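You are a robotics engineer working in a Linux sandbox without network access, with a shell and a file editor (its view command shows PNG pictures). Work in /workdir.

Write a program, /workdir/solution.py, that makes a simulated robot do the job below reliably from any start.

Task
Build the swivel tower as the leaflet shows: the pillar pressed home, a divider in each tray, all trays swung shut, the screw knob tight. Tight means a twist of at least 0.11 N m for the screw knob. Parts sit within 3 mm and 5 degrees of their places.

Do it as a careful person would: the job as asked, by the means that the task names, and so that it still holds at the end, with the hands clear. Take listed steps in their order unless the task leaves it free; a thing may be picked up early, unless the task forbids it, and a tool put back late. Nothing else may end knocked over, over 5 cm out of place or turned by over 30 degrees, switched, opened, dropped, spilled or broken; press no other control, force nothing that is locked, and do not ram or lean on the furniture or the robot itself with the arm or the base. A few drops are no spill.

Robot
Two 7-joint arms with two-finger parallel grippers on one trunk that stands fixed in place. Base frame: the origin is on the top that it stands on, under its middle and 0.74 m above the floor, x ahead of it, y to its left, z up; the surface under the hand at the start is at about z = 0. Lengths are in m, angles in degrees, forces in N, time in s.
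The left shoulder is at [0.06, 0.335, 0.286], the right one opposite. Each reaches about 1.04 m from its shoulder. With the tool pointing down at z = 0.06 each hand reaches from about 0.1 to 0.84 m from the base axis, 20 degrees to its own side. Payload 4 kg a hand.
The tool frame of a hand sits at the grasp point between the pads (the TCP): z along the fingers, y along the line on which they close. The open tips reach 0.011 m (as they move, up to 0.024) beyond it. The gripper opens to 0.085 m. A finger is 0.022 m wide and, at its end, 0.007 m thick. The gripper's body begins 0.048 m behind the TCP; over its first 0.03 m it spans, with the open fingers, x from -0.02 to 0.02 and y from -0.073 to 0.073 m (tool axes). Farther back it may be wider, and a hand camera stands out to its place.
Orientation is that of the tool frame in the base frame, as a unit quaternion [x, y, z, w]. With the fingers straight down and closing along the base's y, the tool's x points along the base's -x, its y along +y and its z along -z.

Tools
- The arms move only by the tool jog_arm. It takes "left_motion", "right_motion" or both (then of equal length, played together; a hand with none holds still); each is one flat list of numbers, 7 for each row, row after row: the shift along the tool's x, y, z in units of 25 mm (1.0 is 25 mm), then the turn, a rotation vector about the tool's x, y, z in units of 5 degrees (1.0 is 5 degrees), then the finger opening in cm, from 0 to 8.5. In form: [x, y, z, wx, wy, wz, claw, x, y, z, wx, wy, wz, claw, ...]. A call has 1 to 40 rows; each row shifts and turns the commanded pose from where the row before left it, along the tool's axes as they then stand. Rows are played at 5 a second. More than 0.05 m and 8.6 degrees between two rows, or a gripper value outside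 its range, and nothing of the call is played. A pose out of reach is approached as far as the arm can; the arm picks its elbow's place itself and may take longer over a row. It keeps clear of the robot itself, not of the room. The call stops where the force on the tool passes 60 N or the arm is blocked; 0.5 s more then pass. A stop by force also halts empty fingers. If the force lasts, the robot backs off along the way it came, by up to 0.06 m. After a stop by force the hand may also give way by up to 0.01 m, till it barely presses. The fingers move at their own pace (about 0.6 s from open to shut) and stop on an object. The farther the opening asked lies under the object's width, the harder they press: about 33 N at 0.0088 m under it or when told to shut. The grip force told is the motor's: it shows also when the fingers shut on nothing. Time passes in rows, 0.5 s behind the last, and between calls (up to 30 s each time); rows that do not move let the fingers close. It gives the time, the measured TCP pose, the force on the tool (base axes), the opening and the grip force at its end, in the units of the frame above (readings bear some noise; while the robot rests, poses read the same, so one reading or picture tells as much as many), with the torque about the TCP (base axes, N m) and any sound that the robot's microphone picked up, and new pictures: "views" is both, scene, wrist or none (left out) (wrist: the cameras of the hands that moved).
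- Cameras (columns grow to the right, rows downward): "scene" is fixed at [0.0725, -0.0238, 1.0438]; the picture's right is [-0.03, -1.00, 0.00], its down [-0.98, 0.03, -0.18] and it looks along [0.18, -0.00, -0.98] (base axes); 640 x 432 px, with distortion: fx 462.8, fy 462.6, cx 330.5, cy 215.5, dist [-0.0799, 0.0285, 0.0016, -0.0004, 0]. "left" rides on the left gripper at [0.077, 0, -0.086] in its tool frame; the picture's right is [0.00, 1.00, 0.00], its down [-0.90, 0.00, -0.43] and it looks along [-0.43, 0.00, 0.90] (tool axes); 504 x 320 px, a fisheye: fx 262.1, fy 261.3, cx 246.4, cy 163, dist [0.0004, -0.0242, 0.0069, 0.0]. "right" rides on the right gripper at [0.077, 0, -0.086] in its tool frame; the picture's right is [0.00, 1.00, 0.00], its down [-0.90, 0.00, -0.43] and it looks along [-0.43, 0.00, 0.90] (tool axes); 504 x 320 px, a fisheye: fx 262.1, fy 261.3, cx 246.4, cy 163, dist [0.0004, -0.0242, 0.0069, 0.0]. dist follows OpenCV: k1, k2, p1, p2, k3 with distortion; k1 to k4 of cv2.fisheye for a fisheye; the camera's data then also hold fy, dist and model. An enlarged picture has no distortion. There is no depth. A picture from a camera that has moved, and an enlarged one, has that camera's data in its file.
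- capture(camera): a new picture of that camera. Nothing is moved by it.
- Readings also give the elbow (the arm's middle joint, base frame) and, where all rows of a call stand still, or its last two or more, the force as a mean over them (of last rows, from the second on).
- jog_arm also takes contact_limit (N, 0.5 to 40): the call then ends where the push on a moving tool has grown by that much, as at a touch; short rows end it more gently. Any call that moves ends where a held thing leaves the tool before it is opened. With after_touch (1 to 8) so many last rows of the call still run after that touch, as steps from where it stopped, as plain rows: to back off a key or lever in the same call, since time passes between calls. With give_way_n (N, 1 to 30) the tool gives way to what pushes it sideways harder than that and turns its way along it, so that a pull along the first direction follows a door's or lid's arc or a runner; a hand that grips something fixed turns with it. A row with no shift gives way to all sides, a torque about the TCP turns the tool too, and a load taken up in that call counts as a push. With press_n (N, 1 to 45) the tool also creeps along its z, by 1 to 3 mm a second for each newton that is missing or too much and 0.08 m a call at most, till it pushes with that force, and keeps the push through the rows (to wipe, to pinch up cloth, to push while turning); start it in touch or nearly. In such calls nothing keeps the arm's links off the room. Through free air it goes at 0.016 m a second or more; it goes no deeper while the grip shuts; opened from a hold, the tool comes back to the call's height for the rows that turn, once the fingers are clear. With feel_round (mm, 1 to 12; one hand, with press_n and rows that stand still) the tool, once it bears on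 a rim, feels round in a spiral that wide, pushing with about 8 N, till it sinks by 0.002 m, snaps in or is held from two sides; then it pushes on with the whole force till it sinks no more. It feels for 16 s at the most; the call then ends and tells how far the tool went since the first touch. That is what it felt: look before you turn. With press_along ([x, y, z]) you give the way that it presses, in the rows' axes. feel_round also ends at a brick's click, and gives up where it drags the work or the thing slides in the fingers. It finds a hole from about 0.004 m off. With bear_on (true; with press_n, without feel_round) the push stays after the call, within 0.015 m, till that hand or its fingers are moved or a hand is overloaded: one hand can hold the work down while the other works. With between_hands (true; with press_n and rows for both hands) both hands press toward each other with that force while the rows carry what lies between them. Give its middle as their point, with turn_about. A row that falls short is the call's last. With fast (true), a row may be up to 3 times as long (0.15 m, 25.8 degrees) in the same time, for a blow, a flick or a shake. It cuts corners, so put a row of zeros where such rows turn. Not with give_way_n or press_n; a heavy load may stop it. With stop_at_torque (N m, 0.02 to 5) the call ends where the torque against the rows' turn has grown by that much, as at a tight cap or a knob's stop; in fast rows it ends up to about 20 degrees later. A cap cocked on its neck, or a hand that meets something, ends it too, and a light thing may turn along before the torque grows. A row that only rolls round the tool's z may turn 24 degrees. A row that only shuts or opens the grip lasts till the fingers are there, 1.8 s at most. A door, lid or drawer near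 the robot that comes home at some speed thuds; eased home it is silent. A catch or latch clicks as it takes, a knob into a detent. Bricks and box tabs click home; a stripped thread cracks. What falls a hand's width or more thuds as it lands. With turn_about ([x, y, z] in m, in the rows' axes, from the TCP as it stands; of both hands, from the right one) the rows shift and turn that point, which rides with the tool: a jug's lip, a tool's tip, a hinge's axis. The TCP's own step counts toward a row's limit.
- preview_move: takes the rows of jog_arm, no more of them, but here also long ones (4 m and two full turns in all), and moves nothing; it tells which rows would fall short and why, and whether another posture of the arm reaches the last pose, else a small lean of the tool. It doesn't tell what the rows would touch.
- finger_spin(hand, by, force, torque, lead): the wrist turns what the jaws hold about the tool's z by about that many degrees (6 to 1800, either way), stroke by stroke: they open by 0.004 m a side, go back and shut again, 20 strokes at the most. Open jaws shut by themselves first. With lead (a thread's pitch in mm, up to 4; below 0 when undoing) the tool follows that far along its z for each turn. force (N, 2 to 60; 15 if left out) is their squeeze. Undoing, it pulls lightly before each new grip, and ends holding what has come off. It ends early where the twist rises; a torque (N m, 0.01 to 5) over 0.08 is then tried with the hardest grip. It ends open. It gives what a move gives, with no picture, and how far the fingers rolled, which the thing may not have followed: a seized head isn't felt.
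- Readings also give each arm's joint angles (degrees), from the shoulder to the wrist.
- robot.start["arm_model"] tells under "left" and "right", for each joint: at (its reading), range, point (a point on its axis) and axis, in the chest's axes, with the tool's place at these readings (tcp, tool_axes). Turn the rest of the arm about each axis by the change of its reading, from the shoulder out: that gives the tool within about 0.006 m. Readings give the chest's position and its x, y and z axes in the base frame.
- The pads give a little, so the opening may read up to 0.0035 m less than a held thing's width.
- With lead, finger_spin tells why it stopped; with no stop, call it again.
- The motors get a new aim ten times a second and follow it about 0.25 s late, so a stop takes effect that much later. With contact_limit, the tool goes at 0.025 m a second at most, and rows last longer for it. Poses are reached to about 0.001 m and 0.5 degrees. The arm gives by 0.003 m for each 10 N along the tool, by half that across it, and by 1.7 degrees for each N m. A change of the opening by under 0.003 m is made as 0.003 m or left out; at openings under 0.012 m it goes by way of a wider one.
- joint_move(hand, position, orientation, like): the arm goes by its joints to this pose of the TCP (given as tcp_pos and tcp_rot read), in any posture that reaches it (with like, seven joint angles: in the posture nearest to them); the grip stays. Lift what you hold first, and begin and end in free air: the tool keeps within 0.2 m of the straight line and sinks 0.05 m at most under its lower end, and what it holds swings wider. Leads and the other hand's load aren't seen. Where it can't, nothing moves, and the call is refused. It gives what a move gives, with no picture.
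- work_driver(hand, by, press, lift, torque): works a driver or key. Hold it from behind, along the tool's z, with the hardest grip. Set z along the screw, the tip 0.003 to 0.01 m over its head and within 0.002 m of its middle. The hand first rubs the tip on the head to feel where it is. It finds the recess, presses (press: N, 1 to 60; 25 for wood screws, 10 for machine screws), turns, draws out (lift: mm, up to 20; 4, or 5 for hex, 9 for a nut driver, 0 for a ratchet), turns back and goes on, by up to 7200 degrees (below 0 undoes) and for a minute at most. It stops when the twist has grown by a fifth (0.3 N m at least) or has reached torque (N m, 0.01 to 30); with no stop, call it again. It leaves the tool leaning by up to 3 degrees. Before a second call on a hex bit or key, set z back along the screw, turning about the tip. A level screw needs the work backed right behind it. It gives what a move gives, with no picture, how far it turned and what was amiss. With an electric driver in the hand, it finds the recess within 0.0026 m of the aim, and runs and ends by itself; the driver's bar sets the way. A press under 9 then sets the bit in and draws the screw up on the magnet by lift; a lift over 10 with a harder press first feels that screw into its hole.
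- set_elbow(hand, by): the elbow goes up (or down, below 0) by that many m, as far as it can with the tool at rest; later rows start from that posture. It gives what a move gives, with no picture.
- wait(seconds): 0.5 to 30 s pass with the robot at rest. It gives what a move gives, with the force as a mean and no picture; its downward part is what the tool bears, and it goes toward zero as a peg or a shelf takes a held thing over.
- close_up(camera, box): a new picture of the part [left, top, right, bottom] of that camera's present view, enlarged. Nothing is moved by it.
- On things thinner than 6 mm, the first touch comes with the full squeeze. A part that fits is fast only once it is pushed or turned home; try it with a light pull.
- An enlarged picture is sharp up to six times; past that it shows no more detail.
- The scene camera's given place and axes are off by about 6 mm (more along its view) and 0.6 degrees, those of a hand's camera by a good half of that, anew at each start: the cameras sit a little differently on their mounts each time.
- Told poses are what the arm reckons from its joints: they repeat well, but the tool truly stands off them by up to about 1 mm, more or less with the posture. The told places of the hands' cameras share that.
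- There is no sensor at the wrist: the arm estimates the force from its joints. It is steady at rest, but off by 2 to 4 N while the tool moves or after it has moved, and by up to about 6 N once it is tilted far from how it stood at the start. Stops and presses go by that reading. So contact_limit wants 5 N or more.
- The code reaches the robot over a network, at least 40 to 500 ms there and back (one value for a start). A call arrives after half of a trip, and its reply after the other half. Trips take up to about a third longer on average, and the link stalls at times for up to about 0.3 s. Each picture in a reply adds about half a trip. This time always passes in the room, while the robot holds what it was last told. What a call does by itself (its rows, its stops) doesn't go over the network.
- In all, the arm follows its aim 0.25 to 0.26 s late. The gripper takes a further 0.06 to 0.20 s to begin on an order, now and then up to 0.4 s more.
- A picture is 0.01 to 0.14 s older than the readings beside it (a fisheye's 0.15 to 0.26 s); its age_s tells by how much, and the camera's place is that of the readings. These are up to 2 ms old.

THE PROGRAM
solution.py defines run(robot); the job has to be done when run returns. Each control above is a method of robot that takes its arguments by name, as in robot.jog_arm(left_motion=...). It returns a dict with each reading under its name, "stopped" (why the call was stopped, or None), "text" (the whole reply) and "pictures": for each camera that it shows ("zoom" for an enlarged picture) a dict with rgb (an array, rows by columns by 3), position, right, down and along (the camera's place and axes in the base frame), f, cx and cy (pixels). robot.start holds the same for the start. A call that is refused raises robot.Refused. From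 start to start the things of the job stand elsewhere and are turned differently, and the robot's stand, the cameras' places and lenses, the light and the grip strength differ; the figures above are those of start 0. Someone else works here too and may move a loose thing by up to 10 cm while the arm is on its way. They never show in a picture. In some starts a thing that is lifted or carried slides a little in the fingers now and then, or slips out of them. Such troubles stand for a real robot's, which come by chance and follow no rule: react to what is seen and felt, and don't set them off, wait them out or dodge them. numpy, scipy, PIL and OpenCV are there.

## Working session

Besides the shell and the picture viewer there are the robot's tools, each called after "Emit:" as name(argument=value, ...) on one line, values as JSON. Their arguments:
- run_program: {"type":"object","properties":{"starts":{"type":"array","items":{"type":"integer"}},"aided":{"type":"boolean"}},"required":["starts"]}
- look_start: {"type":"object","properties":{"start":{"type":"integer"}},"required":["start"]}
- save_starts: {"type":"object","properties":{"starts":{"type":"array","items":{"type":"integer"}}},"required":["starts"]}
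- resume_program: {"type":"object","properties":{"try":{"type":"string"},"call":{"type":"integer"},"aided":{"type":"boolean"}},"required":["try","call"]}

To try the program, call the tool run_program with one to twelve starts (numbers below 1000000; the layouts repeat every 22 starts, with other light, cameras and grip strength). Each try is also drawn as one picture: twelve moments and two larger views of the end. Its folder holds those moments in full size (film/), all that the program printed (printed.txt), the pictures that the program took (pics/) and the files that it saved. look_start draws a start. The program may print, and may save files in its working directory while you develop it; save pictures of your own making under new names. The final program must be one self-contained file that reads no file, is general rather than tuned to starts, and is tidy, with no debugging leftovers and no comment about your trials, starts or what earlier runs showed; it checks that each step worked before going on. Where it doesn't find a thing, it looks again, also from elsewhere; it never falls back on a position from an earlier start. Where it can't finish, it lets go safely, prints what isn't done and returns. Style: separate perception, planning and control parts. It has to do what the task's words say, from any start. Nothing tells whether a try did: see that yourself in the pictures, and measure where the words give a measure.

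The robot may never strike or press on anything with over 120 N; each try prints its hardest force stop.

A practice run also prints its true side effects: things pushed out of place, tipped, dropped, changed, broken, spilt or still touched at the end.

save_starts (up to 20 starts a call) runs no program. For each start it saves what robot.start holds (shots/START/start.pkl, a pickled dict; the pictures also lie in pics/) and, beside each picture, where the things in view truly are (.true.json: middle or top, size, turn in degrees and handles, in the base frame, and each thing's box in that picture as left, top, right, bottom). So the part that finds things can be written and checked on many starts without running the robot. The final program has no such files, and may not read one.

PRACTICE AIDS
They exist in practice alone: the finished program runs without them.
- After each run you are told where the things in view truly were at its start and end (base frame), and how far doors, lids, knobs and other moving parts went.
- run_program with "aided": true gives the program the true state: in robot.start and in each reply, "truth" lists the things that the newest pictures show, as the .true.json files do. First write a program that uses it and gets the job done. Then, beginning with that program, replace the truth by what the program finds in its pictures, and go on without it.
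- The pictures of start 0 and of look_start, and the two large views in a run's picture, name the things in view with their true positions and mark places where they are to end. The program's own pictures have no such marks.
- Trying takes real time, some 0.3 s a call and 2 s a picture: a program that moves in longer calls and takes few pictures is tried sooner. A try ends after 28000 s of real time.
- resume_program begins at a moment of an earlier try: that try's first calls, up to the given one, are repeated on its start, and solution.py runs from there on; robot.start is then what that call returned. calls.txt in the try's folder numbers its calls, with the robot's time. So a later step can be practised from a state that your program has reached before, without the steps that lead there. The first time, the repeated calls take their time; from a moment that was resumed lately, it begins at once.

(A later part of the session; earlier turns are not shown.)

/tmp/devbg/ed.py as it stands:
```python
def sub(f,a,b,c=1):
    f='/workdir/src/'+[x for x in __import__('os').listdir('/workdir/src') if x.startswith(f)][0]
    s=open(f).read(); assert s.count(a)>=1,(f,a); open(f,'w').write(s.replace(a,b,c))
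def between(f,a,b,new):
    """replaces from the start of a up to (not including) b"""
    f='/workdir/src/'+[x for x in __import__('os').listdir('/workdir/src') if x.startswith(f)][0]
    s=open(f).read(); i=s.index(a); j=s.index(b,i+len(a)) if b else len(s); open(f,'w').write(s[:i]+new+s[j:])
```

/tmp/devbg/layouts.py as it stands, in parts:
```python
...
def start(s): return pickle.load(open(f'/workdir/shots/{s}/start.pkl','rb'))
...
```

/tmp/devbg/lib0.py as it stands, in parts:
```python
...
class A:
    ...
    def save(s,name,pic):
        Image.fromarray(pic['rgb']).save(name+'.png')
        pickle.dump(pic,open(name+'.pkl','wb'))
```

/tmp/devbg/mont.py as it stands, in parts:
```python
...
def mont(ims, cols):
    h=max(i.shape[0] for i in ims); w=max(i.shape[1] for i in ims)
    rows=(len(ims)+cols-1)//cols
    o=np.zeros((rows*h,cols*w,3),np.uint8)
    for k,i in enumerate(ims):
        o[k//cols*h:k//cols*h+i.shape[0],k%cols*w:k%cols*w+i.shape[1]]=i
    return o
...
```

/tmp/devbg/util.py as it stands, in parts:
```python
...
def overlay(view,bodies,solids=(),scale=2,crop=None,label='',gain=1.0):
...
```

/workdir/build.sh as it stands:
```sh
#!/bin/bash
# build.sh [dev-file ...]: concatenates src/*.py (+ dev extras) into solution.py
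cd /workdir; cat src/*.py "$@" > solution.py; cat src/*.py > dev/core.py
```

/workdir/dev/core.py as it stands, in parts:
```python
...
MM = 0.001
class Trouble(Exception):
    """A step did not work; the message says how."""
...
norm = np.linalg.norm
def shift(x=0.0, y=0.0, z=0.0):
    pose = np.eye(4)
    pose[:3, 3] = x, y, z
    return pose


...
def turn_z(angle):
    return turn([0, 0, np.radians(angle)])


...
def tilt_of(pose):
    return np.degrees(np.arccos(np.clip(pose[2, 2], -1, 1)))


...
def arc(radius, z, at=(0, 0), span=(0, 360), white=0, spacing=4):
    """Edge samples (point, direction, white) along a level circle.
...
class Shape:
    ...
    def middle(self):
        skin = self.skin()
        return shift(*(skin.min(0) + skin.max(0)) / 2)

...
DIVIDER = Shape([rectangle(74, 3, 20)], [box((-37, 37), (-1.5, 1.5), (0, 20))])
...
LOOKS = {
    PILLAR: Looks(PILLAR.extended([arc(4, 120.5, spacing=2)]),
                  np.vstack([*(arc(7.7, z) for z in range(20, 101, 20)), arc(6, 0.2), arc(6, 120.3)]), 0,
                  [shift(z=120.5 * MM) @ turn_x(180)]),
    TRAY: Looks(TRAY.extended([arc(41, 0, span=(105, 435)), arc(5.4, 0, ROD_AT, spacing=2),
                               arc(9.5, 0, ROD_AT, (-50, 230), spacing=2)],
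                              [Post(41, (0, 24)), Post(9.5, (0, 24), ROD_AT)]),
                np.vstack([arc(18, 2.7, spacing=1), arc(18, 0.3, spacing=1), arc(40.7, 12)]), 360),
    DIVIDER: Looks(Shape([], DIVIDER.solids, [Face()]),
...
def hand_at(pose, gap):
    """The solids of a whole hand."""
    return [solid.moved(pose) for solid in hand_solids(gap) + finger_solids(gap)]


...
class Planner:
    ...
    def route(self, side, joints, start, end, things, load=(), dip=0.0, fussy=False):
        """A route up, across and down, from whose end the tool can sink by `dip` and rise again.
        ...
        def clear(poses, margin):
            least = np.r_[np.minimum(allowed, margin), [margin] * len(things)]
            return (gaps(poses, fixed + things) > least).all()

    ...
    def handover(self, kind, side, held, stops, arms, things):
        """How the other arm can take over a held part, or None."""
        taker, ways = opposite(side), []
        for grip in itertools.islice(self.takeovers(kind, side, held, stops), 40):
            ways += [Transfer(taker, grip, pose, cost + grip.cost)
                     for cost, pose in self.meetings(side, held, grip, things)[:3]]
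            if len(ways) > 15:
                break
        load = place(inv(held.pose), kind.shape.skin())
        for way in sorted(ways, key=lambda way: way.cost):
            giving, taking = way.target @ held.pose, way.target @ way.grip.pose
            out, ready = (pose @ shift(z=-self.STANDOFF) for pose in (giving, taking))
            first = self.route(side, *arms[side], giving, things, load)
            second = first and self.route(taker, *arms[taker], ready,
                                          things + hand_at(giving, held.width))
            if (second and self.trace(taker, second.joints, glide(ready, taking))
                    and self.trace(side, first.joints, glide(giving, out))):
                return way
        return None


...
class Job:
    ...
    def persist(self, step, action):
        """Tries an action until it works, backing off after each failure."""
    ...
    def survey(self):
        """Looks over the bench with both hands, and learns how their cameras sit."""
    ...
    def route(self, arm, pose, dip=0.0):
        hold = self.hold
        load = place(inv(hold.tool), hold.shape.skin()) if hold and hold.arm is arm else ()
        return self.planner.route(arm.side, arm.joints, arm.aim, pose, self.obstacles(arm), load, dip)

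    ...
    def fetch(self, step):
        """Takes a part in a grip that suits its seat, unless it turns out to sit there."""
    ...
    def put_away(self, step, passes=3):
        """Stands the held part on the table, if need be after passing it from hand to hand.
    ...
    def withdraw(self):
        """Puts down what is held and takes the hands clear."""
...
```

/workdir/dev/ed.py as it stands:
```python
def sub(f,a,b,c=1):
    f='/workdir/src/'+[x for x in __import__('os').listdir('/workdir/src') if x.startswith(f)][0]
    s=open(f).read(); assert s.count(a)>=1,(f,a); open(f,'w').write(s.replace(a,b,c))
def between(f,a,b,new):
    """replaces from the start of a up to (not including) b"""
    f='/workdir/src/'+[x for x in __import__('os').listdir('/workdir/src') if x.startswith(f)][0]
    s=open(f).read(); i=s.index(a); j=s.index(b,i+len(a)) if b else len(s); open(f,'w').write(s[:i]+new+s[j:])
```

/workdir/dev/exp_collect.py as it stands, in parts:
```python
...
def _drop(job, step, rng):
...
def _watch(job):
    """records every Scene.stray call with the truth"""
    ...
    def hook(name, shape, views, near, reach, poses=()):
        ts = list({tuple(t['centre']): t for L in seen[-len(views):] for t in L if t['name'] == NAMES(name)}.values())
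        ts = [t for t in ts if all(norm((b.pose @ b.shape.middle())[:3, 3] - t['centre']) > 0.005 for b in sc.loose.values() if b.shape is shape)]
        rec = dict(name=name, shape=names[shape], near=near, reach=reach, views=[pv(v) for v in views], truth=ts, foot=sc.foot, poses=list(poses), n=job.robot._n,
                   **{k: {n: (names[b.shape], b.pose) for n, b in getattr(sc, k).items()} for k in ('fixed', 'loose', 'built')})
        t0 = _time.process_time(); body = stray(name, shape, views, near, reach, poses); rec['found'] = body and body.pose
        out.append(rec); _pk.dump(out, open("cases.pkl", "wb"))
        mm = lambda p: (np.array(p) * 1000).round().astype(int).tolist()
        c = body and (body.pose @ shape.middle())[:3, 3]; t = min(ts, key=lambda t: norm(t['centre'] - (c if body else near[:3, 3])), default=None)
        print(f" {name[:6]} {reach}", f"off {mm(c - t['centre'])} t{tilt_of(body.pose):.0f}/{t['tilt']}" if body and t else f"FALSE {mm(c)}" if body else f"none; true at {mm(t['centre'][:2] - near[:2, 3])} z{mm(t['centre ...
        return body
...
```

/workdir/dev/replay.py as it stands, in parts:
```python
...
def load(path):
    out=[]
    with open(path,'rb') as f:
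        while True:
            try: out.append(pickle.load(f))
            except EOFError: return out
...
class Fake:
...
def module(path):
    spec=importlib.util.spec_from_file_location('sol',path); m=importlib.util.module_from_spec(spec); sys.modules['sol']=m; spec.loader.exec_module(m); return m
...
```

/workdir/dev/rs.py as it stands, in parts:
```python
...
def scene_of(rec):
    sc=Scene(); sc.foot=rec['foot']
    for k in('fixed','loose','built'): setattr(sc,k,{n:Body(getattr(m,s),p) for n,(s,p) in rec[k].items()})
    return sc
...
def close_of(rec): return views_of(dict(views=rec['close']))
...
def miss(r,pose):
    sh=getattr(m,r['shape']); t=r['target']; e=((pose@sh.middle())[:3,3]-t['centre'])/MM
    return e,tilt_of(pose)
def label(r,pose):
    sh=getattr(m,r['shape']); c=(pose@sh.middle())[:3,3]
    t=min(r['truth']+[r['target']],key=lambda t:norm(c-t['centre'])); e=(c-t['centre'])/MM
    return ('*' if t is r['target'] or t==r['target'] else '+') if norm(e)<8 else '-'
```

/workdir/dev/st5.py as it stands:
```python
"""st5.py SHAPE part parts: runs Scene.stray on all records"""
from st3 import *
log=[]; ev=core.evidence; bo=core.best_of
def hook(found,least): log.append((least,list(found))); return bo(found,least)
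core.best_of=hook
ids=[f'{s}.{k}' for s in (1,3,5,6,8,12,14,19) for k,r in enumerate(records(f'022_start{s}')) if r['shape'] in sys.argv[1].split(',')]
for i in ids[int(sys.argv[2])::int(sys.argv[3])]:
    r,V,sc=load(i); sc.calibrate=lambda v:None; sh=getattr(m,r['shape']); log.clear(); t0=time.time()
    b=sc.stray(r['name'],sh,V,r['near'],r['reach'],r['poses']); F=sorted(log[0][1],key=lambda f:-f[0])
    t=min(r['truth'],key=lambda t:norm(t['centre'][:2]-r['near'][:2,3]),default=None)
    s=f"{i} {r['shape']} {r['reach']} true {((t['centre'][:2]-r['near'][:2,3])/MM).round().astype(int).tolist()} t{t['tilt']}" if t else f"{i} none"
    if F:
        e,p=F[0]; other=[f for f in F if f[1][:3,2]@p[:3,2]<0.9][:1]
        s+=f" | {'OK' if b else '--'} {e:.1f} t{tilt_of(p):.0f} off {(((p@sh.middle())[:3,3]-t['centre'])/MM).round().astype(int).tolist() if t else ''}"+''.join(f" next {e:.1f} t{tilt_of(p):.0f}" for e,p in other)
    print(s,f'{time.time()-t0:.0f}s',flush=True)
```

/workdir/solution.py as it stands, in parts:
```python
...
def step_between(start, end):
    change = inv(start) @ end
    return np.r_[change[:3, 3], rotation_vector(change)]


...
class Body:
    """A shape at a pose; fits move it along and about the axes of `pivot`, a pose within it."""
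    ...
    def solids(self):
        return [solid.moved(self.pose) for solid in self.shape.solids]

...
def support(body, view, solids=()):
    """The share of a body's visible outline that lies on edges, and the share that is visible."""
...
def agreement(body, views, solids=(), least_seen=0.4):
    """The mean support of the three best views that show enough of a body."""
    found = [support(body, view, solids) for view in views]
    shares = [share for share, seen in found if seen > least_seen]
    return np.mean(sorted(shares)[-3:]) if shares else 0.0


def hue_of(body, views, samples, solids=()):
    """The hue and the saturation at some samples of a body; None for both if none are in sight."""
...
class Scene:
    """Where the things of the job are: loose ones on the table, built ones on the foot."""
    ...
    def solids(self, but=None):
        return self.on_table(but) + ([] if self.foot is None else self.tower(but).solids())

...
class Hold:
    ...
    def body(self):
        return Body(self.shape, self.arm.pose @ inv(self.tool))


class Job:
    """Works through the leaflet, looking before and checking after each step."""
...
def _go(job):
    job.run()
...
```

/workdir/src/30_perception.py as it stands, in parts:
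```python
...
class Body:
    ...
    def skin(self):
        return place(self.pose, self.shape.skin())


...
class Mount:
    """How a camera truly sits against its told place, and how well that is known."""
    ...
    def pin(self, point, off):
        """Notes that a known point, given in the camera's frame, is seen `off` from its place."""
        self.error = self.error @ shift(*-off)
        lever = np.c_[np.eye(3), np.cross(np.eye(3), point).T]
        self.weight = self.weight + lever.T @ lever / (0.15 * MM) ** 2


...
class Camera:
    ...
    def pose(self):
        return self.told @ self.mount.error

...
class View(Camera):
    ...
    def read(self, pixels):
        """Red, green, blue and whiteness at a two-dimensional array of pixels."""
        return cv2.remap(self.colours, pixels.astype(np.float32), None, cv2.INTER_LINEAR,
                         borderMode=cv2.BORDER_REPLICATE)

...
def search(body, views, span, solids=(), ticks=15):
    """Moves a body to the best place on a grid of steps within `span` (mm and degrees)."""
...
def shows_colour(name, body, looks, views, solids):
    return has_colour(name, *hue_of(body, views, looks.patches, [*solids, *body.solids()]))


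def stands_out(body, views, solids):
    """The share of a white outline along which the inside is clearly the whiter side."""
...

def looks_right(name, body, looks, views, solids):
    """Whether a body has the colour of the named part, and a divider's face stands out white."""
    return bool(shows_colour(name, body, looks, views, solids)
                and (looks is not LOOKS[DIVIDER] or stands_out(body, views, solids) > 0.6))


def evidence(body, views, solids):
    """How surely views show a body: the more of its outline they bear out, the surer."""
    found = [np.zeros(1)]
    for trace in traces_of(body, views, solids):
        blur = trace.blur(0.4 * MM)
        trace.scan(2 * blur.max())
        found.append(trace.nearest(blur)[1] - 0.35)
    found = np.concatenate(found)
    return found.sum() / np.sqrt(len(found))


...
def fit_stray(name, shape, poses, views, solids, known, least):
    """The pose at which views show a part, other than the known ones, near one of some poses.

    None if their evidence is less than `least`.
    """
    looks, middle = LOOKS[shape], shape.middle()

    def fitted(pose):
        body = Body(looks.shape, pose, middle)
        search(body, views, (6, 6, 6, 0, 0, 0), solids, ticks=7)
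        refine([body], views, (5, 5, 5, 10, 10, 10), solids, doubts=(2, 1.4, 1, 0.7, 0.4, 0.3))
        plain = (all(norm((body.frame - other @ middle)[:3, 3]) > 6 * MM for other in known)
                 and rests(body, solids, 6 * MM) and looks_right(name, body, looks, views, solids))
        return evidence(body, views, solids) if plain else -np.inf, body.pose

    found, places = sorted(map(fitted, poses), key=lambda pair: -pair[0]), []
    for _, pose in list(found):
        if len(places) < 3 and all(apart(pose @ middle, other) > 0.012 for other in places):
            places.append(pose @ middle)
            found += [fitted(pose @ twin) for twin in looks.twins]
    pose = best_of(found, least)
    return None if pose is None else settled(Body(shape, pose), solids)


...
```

```bash
cd /workdir/dev; for k in 0 1; do OMP_NUM_THREADS=1 timeout 570 python3 st5.py LID,TRAY $k 4 > /tmp/o$k & done; wait; sort -k2,2 -k1,1V /tmp/o0 /tmp/o1 | cut -c1-90
```

```text
1.2 LID 0.12 true [111, 25] t0 | OK 9.4 t0 off [-2, -2, 0] next -1.9 t147 13s
1.3 LID 0.08 true [2, 2] t0 | OK 10.1 t0 off [-2, -3, 0] next -2.0 t162 14s
3.2 LID 0.12 true [89, 24] t11 | OK 11.2 t11 off [-2, -2, -1] next 2.3 t172 14s
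3.3 LID 0.08 true [2, 2] t11 | OK 11.1 t11 off [-2, -2, -1] next 4.2 t171 12s
5.9 LID 0.12 true [133, 39] t157 | -- -1.4 t109 off [-128, 20, 45] next -1.8 t109 14s
5.10 LID 0.12 true [293, 39] t157 | -- -2.2 t88 off [-195, -22, 49] next -2.5 t91 11s
8.4 LID 0.08 true [-1, 3] t0 | OK 11.2 t0 off [1, -3, -1] next -1.6 t165 14s
8.11 LID 0.12 true [96, 4] t0 | OK 10.0 t0 off [1, -3, 0] next -2.8 t73 14s
12.3 LID 0.08 true [-3, 2] t0 | OK 9.9 t0 off [3, -2, 0] next -1.6 t163 13s
12.10 LID 0.12 true [61, 19] t0 | OK 10.7 t0 off [2, -3, 0] next 1.5 t27 13s
14.3 LID 0.12 true [272, -2] t0 | -- -3.6 t91 off [-210, -29, 56] next -3.7 t92 14s
14.4 LID 0.12 true [112, 158] t0 | -- -1.0 t162 off [-35, -234, 1] next -1.5 t165 12s
19.9 LID 0.12 true [57, 17] t0 | OK 8.0 t0 off [-1, -2, 0] next -1.4 t28 14s
19.10 LID 0.08 true [1, 2] t0 | OK 9.8 t0 off [-1, -2, 0] next -1.6 t72 12s
1.8 TRAY 0.12 true [14, 33] t0 | OK 11.5 t0 off [1, 1, 2] next 8.6 t179 14s
1.9 TRAY 0.08 true [-1, -1] t0 | OK 11.7 t0 off [1, 1, 1] next 7.7 t179 15s
3.10 TRAY 0.12 true [-13, 79] t0 | OK 13.3 t1 off [-2, 0, 1] next 5.4 t172 14s
3.11 TRAY 0.08 true [2, 0] t0 | OK 12.1 t0 off [-1, 0, 0] next 8.2 t179 14s
5.5 TRAY 0.12 true [1, -6] t0 | OK 11.5 t0 off [0, 1, 0] next 2.1 t168 14s
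5.6 TRAY 0.08 true [0, -1] t0 | OK 11.2 t0 off [0, 1, 1] next 1.6 t166 12s
8.7 TRAY 0.12 true [61, 107] t0 | OK 12.8 t0 off [-1, 0, 1] next 9.4 t179 18s
8.10 TRAY 0.08 true [-2, 0] t0 | OK 13.1 t0 off [2, 0, 0] next 3.3 t171 16s
12.4 TRAY 0.12 true [-5, -8] t0 | OK 8.8 t1 off [0, 1, 0] next 5.4 t179 15s
12.7 TRAY 0.08 true [0, 1] t0 | OK 9.4 t0 off [0, -1, 0] next 5.9 t180 15s
14.7 TRAY 0.12 true [-39, 81] t0 | OK 6.2 t1 off [4, -12, 0] next 1.5 t179 14s
14.8 TRAY 0.08 true [-3, 12] t0 | OK 10.7 t0 off [0, -1, 0] next 1.4 t178 14s
19.5 TRAY 0.12 true [19, -44] t0 | OK 8.8 t1 off [-1, 0, 0] next 5.3 t178 12s
19.6 TRAY 0.08 true [1, 0] t0 | OK 9.4 t0 off [0, 0, 3] next 1.9 t166 14s
```

```bash
cd /workdir/dev; cat > e1.py <<'EOF'
from ed import *
sub('30','''        search(body, views, (6, 6, 6, 0, 0, 0), solids, ticks=7)
''','''        search(body, views, (6, 6, 6, 0, 0, 0), solids, ticks=7)
        search(body, views, (2, 2, 2, tipping, tipping, 0), solids, ticks=5)
''')
sub('30','''    looks, middle = LOOKS[shape], shape.middle()

''','''    looks, middle = LOOKS[shape], shape.middle()
    tipping = np.degrees(9 * MM / np.ptp(shape.skin(), axis=0).max())

''')
sub('20','''arc(18, 0.3, spacing=1), arc(40.7, 12)]), 360),''','''arc(18, 0.3, spacing=1), arc(40.7, 12)]), 360,
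                [turn_z(angle) for angle in range(20, 360, 20)]),''')
EOF
PYTHONPATH=. python3 e1.py; cd ..; ./build.sh dev/rec.py; cd dev; sed -i 's/^for i in ids\[int(sys.argv\[2\])::int(sys.argv\[3\])\]:/for i in (ids[int(sys.argv[2])::int(sys.argv[3])] if ids else sys.argv[1:]):/' st5.py;  OMP_NUM_THREADS=1 python3 st5.py 8.0 19.0 5.0 5.1 14.0 > /tmp/o0 & OMP_NUM_THREADS=1 python3 st5.py 14.7 5.7 19.6 3.2 > /tmp/o1; wait; cat /tmp/o0 /tmp/o1
```

```text
8.0 KNOB 0.12 true [86, -8] t90 | OK 3.4 t90 off [1, 0, 1] next 1.4 t86 18s
19.0 KNOB 0.12 true [105, 56] t90 | OK 2.1 t89 off [2, -1, 1] next 0.6 t42 22s
5.0 KNOB 0.12 true [-37, 103] t46 | OK 4.2 t48 off [-1, 0, 0] next 3.0 t19 24s
5.1 KNOB 0.12 true [123, 103] t46 | OK 3.2 t37 off [3, 0, -3] next 3.0 t22 23s
14.0 KNOB 0.12 true [59, -37] t180 | OK 4.9 t179 off [0, 0, 0] next 3.9 t3 11s
14.7 TRAY 0.12 true [-39, 81] t0 | OK 6.5 t1 off [0, -2, 0] next 1.5 t179 32s
5.7 TRAY 0.12 true [-17, 94] t0 | OK 11.0 t0 off [-1, -2, 0] next 2.2 t179 29s
19.6 TRAY 0.08 true [1, 0] t0 | OK 9.4 t0 off [0, 0, 3] next 1.9 t166 22s
3.2 LID 0.12 true [89, 24] t11 | OK 11.3 t11 off [-2, -2, -1] next 0.7 t166 17s
```

```bash
cd /workdir/dev; cat replay.py | head -50; cat r9.py | head -40; tail -5 ../runs/022_start3/calls.txt | cut -c1-200; tail -5 ../runs/022_start8/calls.txt | cut -c1-200
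```

```text
"""replay(run) -> events: every fit with its views, the call number and the truth."""
import sys, pickle, copy, importlib.util, io, contextlib
sys.path.insert(0,'/workdir/dev')
import cv2, numpy as np
class End(BaseException): pass
def load(path):
    out=[]
    with open(path,'rb') as f:
        while True:
            try: out.append(pickle.load(f))
            except EOFError: return out
def decode(r):
    if isinstance(r,dict) and r.get('pictures'):
        r=dict(r,pictures={k:dict(p,rgb=cv2.imdecode(p['rgb'],cv2.IMREAD_COLOR)) for k,p in r['pictures'].items()})
    return r
class Fake:
    class Refused(Exception): pass
    def __init__(s,log,upto=None):
        s.log,s.n,s.upto=log,0,upto or len(log)-1; s.start=decode(log[0][2]); s.truth=log[0][2].get('truth',[])
    def __getattr__(s,name):
        def call(**kw):
            s.n+=1
            if s.n>s.upto: raise End('end')
            was,_,r=s.log[s.n]
            if was!=name: raise End(f'diverged at {s.n}: {was} != {name}')
            if isinstance(r,str): raise s.Refused(r)
            s.truth=r.get('truth',s.truth); return decode(r)
        return call
def module(path):
    spec=importlib.util.spec_from_file_location('sol',path); m=importlib.util.module_from_spec(spec); sys.modules['sol']=m; spec.loader.exec_module(m); return m
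def replay(run,upto=None,code=None,hooks=('fit_on_table','fit_in_tower','fit_divider','fit_in_hand','fit_turnable'),quiet=False):
    m=module(code or f'/workdir/runs/{run}/solution.py'); robot=Fake(load(f'/workdir/runs/{run}/log.pkl'),upto); events=[]; depth=[0]
    def wrap(name):
        f=getattr(m,name)
        def g(body,views,*a,**k):
            before=body.pose.copy(); depth[0]+=1
            solids=a[0] if a else []
            try: res=f(body,views,*a,**k)
            finally: depth[0]-=1
            if depth[0]==0:
                vs=views if isinstance(views,list) else [views]
                vs=[copy.copy(v) for v in vs]
                for v in vs: v.cover=list(v.cover)
                events.append(dict(fn=name,n=robot.n,caller=sys._getframe(1).f_code.co_name,before=before,body=copy.copy(body),views=vs,solids=list(solids),res=res,truth=robot.truth,args=a))
            return res
        setattr(m,name,g)
    for h in hooks:
        if hasattr(m,h): wrap(h)
    m.print=lambda *a,**k: (quiet or print(f'[{robot.n}]',*a))
    if getattr(m,'SNAP',None): m._Rec=lambda r,p=None:r; job=m._job(robot)
"""r9.py run...: replays rescue runs, prints a timeline and dumps /tmp/res_RUN.pkl (guess calls with views and truth)"""
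from replay import *; import replay as R, time
np.set_printoptions(precision=3,suppress=True,linewidth=200)
NAMES=lambda n:'white divider' if 'divider' in n else {'knob':'screw knob','pillar':'white pillar','lid':'tower lid'}.get(n,n.replace(' ',' round '))
for run in sys.argv[1:]:
    out=[]; om=R.module; st={}
    def module(path):
        m=om(path); names={getattr(m,k):k for k in ('TRAY','DIVIDER','PILLAR','LID','KNOB','FOOT','STAND','RACK')}
        def truth(name):
            rb=st['job'].robot; T={}
            for k in range(max(rb.n-6,0),rb.n+1):
                r=rb.log[k][2]
                if isinstance(r,dict) and r.get('pictures'):
                    for t in r.get('truth',[]):
                        if t['name']==NAMES(name): T[tuple(t['centre'])]=t
            return list(T.values())
        def err(name,shape,pose):
            c=(pose@shape.middle())[:3,3]; T=truth(name)
            if not T: return f'{(c*1000).round().astype(int).tolist()} no truth'
            t=min(T,key=lambda t:np.linalg.norm(c-t['centre'])); return f"{(c*1000).round().astype(int).tolist()} e{((c-t['centre'])*1000).round().astype(int).tolist()} t{m.tilt_of(pose):.0f}/{t.get('tilt')}".replace(', ',',')
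        pv=lambda v:(dict(v.picture,rgb=cv2.imencode('.png',v.picture['rgb'])[1]),v.mount.error,[(s.pose,s.half,s.round,s.bore) for s in v.cover])
        def wrap(cls,name,after):
            f=getattr(cls,name)
            def g(*a,**k):
                if cls is m.Job: st['job']=a[0]
                t0=time.time(); r=f(*a,**k); s=after(r,*a,**k)
                if s: print(f"  {st['job'].robot.n} {name} {s} {time.time()-t0:.0f}s")
                return r
            setattr(cls,name,g)
        def guesses(r,sc,name,shape,views,near,reach):
            out.append(dict(run=run,n=st['job'].robot.n,name=name,shape=names[shape],views=[pv(v) for v in views],near=near,reach=reach,truth=truth(name),foot=sc.foot,
                **{k:{n:(names[b.shape],b.pose) for n,b in getattr(sc,k).items()} for k in('fixed','loose','built')},top=[b.pose for b in r[:10]]))
            return f"#{len(out)-1} {reach} "+(err(name,shape,r[0].pose) if r else 'none')+(f" truth {[(np.array(t['centre'])*1000).round().astype(int).tolist() for t in truth(name)][:1]}" if reach>0.1 else '')
        wrap(m.Job,'survey',lambda r,*a:None); wrap(m.Job,'persist',lambda r,*a:None); wrap(m.Scene,'guesses',guesses)
        wrap(m,'fit_stray',lambda r,name,shape,poses,views,solids: f"v{len(views)} "+(err(name,shape,r.pose) if r else 'None'))
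        wrap(m.Job,'plan',lambda r,j,step: f"{r[0].side} lean{r[0].grip.lean:.0f} w{r[0].grip.width*1000:.0f} c{r[0].cost:.1f} {r[1]}")
        wrap(m.Job,'hand_over',lambda r,j,step,way: f"lean{way.grip.lean:.0f}")
        wrap(m.Job,'set_down',lambda r,j,step,poses: str((j.scene.loose[step.name].pose[:3,3]*1000).round())+f" t{m.tilt_of(j.scene.loose[step.name].pose):.0f}")
        wrap(m.Job,'look_again',lambda r,j,arm,step: 'no' if not r else None)
        wrap(m.Job,'measure_hold',lambda r,j,step,*p: 'None' if r[0] is None else err(step.name,j.hold.shape,r[0]) if j.hold.grip not in step.kind.grips else None)
185 504.4 s close_up
186 510.8 s jog_arm
187 513.9 s jog_arm
188 514.3 s close_up
189 516.5 s jog_arm
171 470.5 s close_up
172 486.6 s jog_arm
173 490.4 s jog_arm
174 490.9 s close_up
175 493.0 s jog_arm
```

```bash
cd /workdir/dev; sed -n 50,80p replay.py; cat > r10.py <<'EOF'
"""r10.py run: replays an exp_collect run with recorded stray results; shows the fit_fallen calls"""
from replay import *; import util
run=sys.argv[1]; m=module(f'/workdir/runs/{run}/solution.py'); robot=Fake(load(f'/workdir/runs/{run}/log.pkl')); robot._n=0; robot._save=lambda *a:None
cases=pickle.load(open(f'/workdir/runs/{run}/cases.pkl','rb'))
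m._watch=lambda job:None
def stray(sc,name,shape,*a):
    p=cases.pop(0)['found']; return None if p is None else m.Body(shape,p)
m.Scene.stray=stray; f=m.fit_fallen; ims=[]
def g(name,body,view,solids):
    before=body.pose; r=f(name,body,view,solids); L=m.LOOKS[body.shape]; b=m.Body(L.shape,body.pose)
    print(robot.n,name,r,round(m.agreement(b,[view],solids,0.1),2),m.support(b,view,solids),m.hue_of(b,[view],L.patches,solids+b.solids()),(m.step_between(before,body.pose)*[1e3,1e3,1e3,57,57,57]).round(1))
    ims.append(util.overlay(view,[b],solids,1)); return r
m.fit_fallen=g
try: m._go(m.Job(robot))
except End as e: print(e)
util.save(ims,3,f'/tmp/{run}.png')
EOF
for s in 3 8; do OMP_NUM_THREADS=1 python3 r10.py 022_start$s & done; wait;  OMP_NUM_THREADS=1 python3 r10.py 022_start1; python3 -c "
from PIL import Image; import numpy as np; from mont import mont
Image.fromarray(mont([np.array(Image.open(f'/tmp/022_start{s}.png'))[:504,:504] for s in (3,8,1)],3)).save('v.png')"
```

```text
    if getattr(m,'SNAP',None): m._Rec=lambda r,p=None:r; job=m._job(robot)
    else: job=m.Job(robot)
    robot._n=0; robot._save=lambda *a:None
    try: m._go(job) if hasattr(m,'_go') else job.run()
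    except End as e: quiet or print(e)
    except (KeyError,RuntimeError) as e: print("Error",e)
    return m,job,robot,events
trouble2 pillar the pillar is nowhere to be seen
188 lid False 0.13 (np.float64(0.13059933998577453), 0.47038327526132406) (np.float32(32.793217), np.float32(0.39631605)) [-5.1  0.1 -0.8  0.7  0.2 -1.5]
skip lid
trouble2 knob the knob is nowhere to be seen
174 pillar False 0.36 (np.float64(0.3603482673848309), 0.3782051282051282) (np.float32(216.64215), np.float32(0.09410482)) [-0.  -0.7 -2.7 -3.6  0.  -0.1]
skip pillar
197 pillar True 0.83 (np.float64(0.8281682686370896), 0.782051282051282) (np.float32(34.816048), np.float32(0.096553385)) [ 0.7  0.4  1.2  0.2 -0.7 -0. ]
```

View /workdir/dev/v.png

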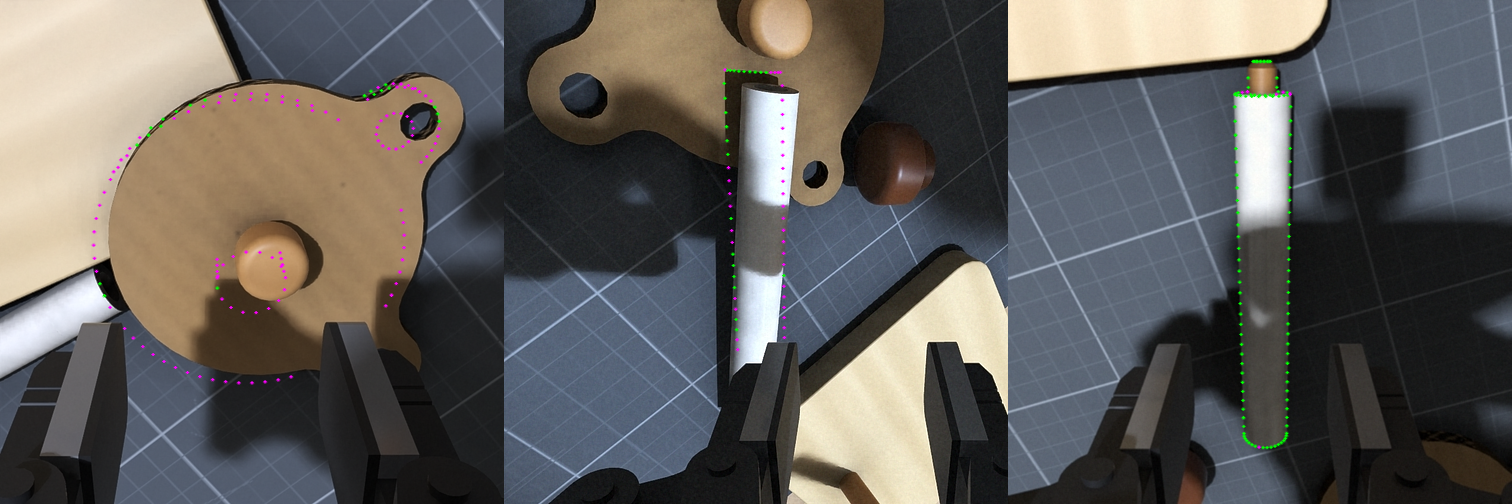

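```bash
cd /workdir/dev; cat > st2.py <<'EOF'
from rs import *; import core
log=[]; bo=core.best_of
def hook(found,least): log.append(list(found)); return bo(found,least)
core.best_of=hook
for r in cases('DIVIDER')[int(sys.argv[1])::2]:
    t=r['target']; V=close_of(r); sc=scene_of(r); t0=time.time(); log.clear()
    mt=Mount(); mt.pin(np.array([0,0.032,0.11]),np.zeros(3)); mt.error=V[0].mount.error
    for v in V: v.mount=mt
    # earlier drops are known things
    for k,o in enumerate(r['truth']):
        if norm(np.subtract(o['centre'],t['centre']))>0.004 and o['tilt']<10 and all(norm((b.pose@b.shape.middle())[:3,3]-o['centre'])>0.005 for b in sc.loose.values()): sc.loose[f'x{k}']=Body(DIVIDER,shift(*o['centre'])@turn_z(o['yaw'])@shift(z=-0.01))
    b=sc.stray(r['name'],DIVIDER,V,shift(*t['centre']),0.08)
    F=sorted(log[0],key=lambda f:-f[0]); fl=[e for e,p in F if b and p[:3,2]@b.pose[:3,2]<-0.8][:1]
    s=f"{label(r,b.pose)}{miss(r,b.pose)[0].round().astype(int).tolist()} t{tilt_of(b.pose):.0f}" if b else 'None'
    print(r['id'],int(t['centre'][2]*1000),t['tilt'],s.replace(', ',','),f"e{F[0][0]:.1f}" if F else '',*[f"flip{e:.1f}" for e in fl],[round(float(c),2) for c,_ in sorted(log[1],key=lambda f:-f[0])[:2]] if len(log)>1 else '',f'{time.time()-t0:.0f}s',flush=True)
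EOF
for k in 0 1; do OMP_NUM_THREADS=1 timeout 570 python3 st2.py $k > /tmp/o$k 2>&1 & done; wait; sort -V /tmp/o0 /tmp/o1
```

```text
11.0 17 90 *[0,0,-1] t90 e8.5 flip7.6  12s
11.1 18 0 -[-1,14,4] t74 e4.8 flip4.8  12s
11.2 18 0 -[0,39,2] t109 e4.5 flip3.0  11s
11.3 2 90 *[-1,0,1] t90 e10.1 flip9.2  12s
13.1 4 102 *[-1,1,0] t101 e10.3 flip9.2  9s
13.2 4 104 *[0,1,0] t103 e10.4 flip9.2  10s
13.3 18 0 -[-3,40,-4] t97 e5.7 flip5.5  10s
13.4 10 0 *[-1,1,0] t0 e-inf flip-inf [0.44, 0.31] 17s
13.5 25 0 *[0,0,0] t0 e-inf [0.57, 0.53] 18s
14.0 24 0 -[12,-45,-7] t98 e5.4 flip5.3  10s
14.1 10 0 *[0,0,0] t0 e-inf [0.5, 0.0] 12s
14.2 18 0 -[8,39,-2] t92 e4.4 flip4.4  11s
14.3 2 90 *[0,0,0] t90 e9.6 flip8.5  11s
14.4 18 0 -[-46,53,8] t137 e3.5 flip3.4  11s
15.0 18 0 -[9,-38,-4] t83 e4.9 flip4.5  10s
15.1 18 0 -[8,-38,-4] t85 e4.7 flip4.4  11s
15.2 2 90 *[1,1,0] t91 e10.0 flip8.9  11s
15.3 2 90 *[1,0,0] t90 e9.8 flip8.7  12s
15.4 18 98 *[0,1,1] t97 e9.9 flip8.8  12s
16.0 18 0 -[-2,-38,-1] t79 e5.6 flip5.1  10s
16.1 2 90 *[0,1,0] t89 e9.8 flip8.7  11s
16.2 24 0 -[7,-46,-7] t100 e5.2 flip5.0  12s
16.3 10 0 *[0,0,0] t0 e-inf [0.53, 0.29] 16s
16.4 24 0 -[10,-10,-10] t86 e4.2 flip2.9  13s
17.1 18 18 *[0,4,-1] t0 e-inf flip-inf [0.55, 0.0] 14s
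17.2 2 90 *[1,0,0] t90 e9.6 flip8.5  12s
17.3 10 17 +[46,-3,-8] t90 e10.3 flip9.1  10s
17.4 12 3 +[18,57,-10] t89 e9.1 flip8.4  11s
17.5 24 0 +[26,65,0] t164 e1.9 flip1.2  11s
18.0 2 90 *[0,0,2] t80 e9.2 flip8.3  9s
18.1 18 18 *[0,1,3] t162 e4.1 flip4.1  11s
18.2 10 0 +[-53,46,-8] t88 e8.7 flip8.1  11s
18.3 21 98 *[0,1,0] t97 e9.9 flip8.9  12s
18.4 24 0 -[9,55,-9] t84 e6.0 flip6.0  11s
19.0 10 0 -[57,-34,14] t149 e4.2 flip4.1  10s
19.1 18 0 -[9,-13,-4] t81 e3.4 flip2.9  12s
19.2 18 0 -[9,12,-4] t84 e4.4 flip3.6  10s
19.3 18 0 -[9,-14,-4] t96 e3.4 flip3.3  10s
19.4 18 18 -[9,36,-3] t84 e4.6 flip3.8  9s
```

```bash
cd /workdir/dev; cat > e1.py <<'EOF'
from ed import *
sub('30','        return evidence(body, views, solids) if plain else -np.inf, body.pose','''        score = evidence(body, views, solids) + 0.3 * body.pose[2, 2]    # if in doubt, upright
        return score if plain else -np.inf, body.pose''')
between('30','def looks_right(','def evidence','''def looks_right(name, body, looks, views, solids):
    """Whether a body has the colour of the named part, and a divider's face stands out white."""
    if looks is LOOKS[DIVIDER] and min(stands_out(body, views, solids),
                                       agreement(body, views, solids, 0.1) + 0.05) < 0.78:
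        return False
    return shows_colour(name, body, looks, views, solids)


''')
EOF
PYTHONPATH=. python3 e1.py; cd ..; ./build.sh dev/rec.py; cd dev; for k in 0 1; do OMP_NUM_THREADS=1 timeout 570 python3 st2.py $k > /tmp/o$k 2>&1 & done; wait; sort -V /tmp/o0 /tmp/o1 | grep -v "^.\{5,12\} \*\[.,.,.\] t\(9.\|8.\|10.\) e" | cut -c1-80
```

```text
11.0 17 90 *[0,0,-1] t90 e8.5 flip7.6  11s
11.1 18 0 *[0,0,1] t0 e-inf flip-inf [0.53, 0.0] 14s
11.2 18 0 *[0,0,1] t0 e-inf [0.54, 0.54] 13s
11.3 2 90 *[-1,0,1] t90 e10.1 flip9.2  13s
13.1 4 102 *[-1,1,0] t101 e10.2 flip9.2  12s
13.3 18 0 *[0,1,0] t0 e-inf [0.57, 0.57] 13s
13.4 10 0 *[-1,1,0] t0 e-inf flip-inf [0.44, 0.31] 17s
13.5 25 0 *[0,0,0] t0 e-inf [0.57, 0.53] 16s
14.0 24 0 *[0,0,0] t0 e-inf [0.54, 0.0] 14s
14.1 10 0 *[0,0,0] t0 e-inf [0.5, 0.0] 15s
14.2 18 0 *[0,0,0] t0 e-inf [0.55, 0.0] 14s
14.4 18 0 *[0,0,1] t0 e-inf [0.54, 0.0] 14s
15.0 18 0 *[1,1,0] t0 e-inf flip-inf [0.51, 0.0] 13s
15.1 18 0 *[1,1,0] t0 e-inf [0.51, 0.0] 14s
16.0 18 0 *[0,0,0] t0 e-inf [0.58, 0.0] 15s
16.2 24 0 *[1,0,0] t0 e-inf [0.58, 0.0] 15s
16.3 10 0 *[0,0,0] t0 e-inf [0.53, 0.29] 15s
16.4 24 0 *[0,0,0] t0 e-inf [0.58, 0.0] 14s
17.1 18 18 *[0,4,-1] t0 e-inf flip-inf [0.55, 0.0] 14s
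17.3 10 17 +[46,-3,-8] t90 e10.3 flip9.1  11s
17.4 12 3 +[18,57,-10] t89 e9.1 flip8.4  11s
17.5 24 0 *[1,-1,0] t0 e-inf flip-inf [0.54, 0.44] 13s
18.1 18 18 *[0,4,0] t0 e-inf [0.53, 0.0] 13s
18.2 10 0 +[-53,46,-8] t88 e8.7 flip8.1  11s
18.4 24 0 +[11,71,-2] t16 e5.1 flip4.4  9s
19.0 10 0 *[1,0,0] t0 e-inf [0.45, 0.0] 10s
19.1 18 0 *[2,0,-1] t0 e-inf [0.43, 0.0] 9s
19.2 18 0 *[1,-1,0] t0 e-inf [0.44, 0.0] 9s
19.3 18 0 *[2,-1,0] t0 e-inf [0.44, 0.0] 14s
19.4 18 18 *[1,3,0] t0 e-inf flip-inf [0.41, 0.41] 13s
```

```bash
cd /workdir; cat > dev/exp_rescue.py <<'EOF'


LIMIT = 1500
def _go(job):
    seed = int(abs(job.robot.start["left_tcp_pos"][0]) * 1e4); rng = np.random.default_rng(seed)
    job.survey(); S = {s.name: s for s in job.steps}; T = job.steps; _watch(job)
    real, drops, extra = PLANS[seed % len(PLANS)]
    if hasattr(job, "resumed"): drops = [d for d in drops if d != job.resumed]
    todo, sight = set(drops), job.sight_tower
    def drop(step):
        if step.name in todo: todo.remove(step.name); _drop(job, step, rng); raise Trouble(f"DROPPED {job.robot._n}")
    job.sight_tower = lambda step: drop(step) or sight(step)
    def loose_only(step):
        if job.hold and job.hold.failures: job.put_away(step)
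        if not job.hold: job.fetch(step)
        drop(step); job.put_away(step)
    for step, action in [(s, job.add) for s in T[:real]] + [(S[n], loose_only) for n in extra]:
        try: job.persist(step, action); print("ok", job.robot._n)
        except Defeat as e: print("FAILED", e); job.withdraw(); return
    job.withdraw()
_D = ["divider of the %s tray" % c for c in ("blue", "green", "yellow")]
PLANS = [(3, ["pillar", "blue tray", _D[0], "knob"], ["knob"]), (3, ["blue tray", _D[0], "lid", "knob"], ["lid", "knob"]),
         (5, [_D[0], "green tray", _D[1]], []), (3, ["pillar", _D[0], "lid"], ["lid"])]
EOF
cd dev; cat > e1.py <<'EOF'
from ed import *
sub('40','''            second = first and self.route(taker, *arms[taker], ready,
                                          things + hand_at(giving, held.width))
''','''            held_out = hand_at(giving, held.width) + Body(kind.shape, way.target).solids()
            second = first and self.route(taker, *arms[taker], ready, things + held_out)
''')
EOF
PYTHONPATH=. python3 e1.py; python3 - <<'EOF'
s=open('exp_collect.py').read()
s=s.replace('''print(f" {name[:6]} {reach}", f"off''','''(reach < 0.1 or not body) and print(f" {reach}", f"off''').replace(''', f"{_time.process_time() - t0:.0f}s")''',')')
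s=s.replace('''f"off {mm(c - t['centre'])} t{tilt_of(body.pose):.0f}/{t['tilt']}"''','''f"off {mm(c - t['centre'])} z{mm(c[2])} t{tilt_of(body.pose):.0f}/{t['tilt']}"''')
open('exp_collect.py','w').write(s)
EOF
cd ..; ./build.sh dev/rec.py dev/exp_collect.py dev/exp_rescue.py; python3 -c "import solution"; cp -r src dev/src_strays_wired
```

```text
(no output)
```

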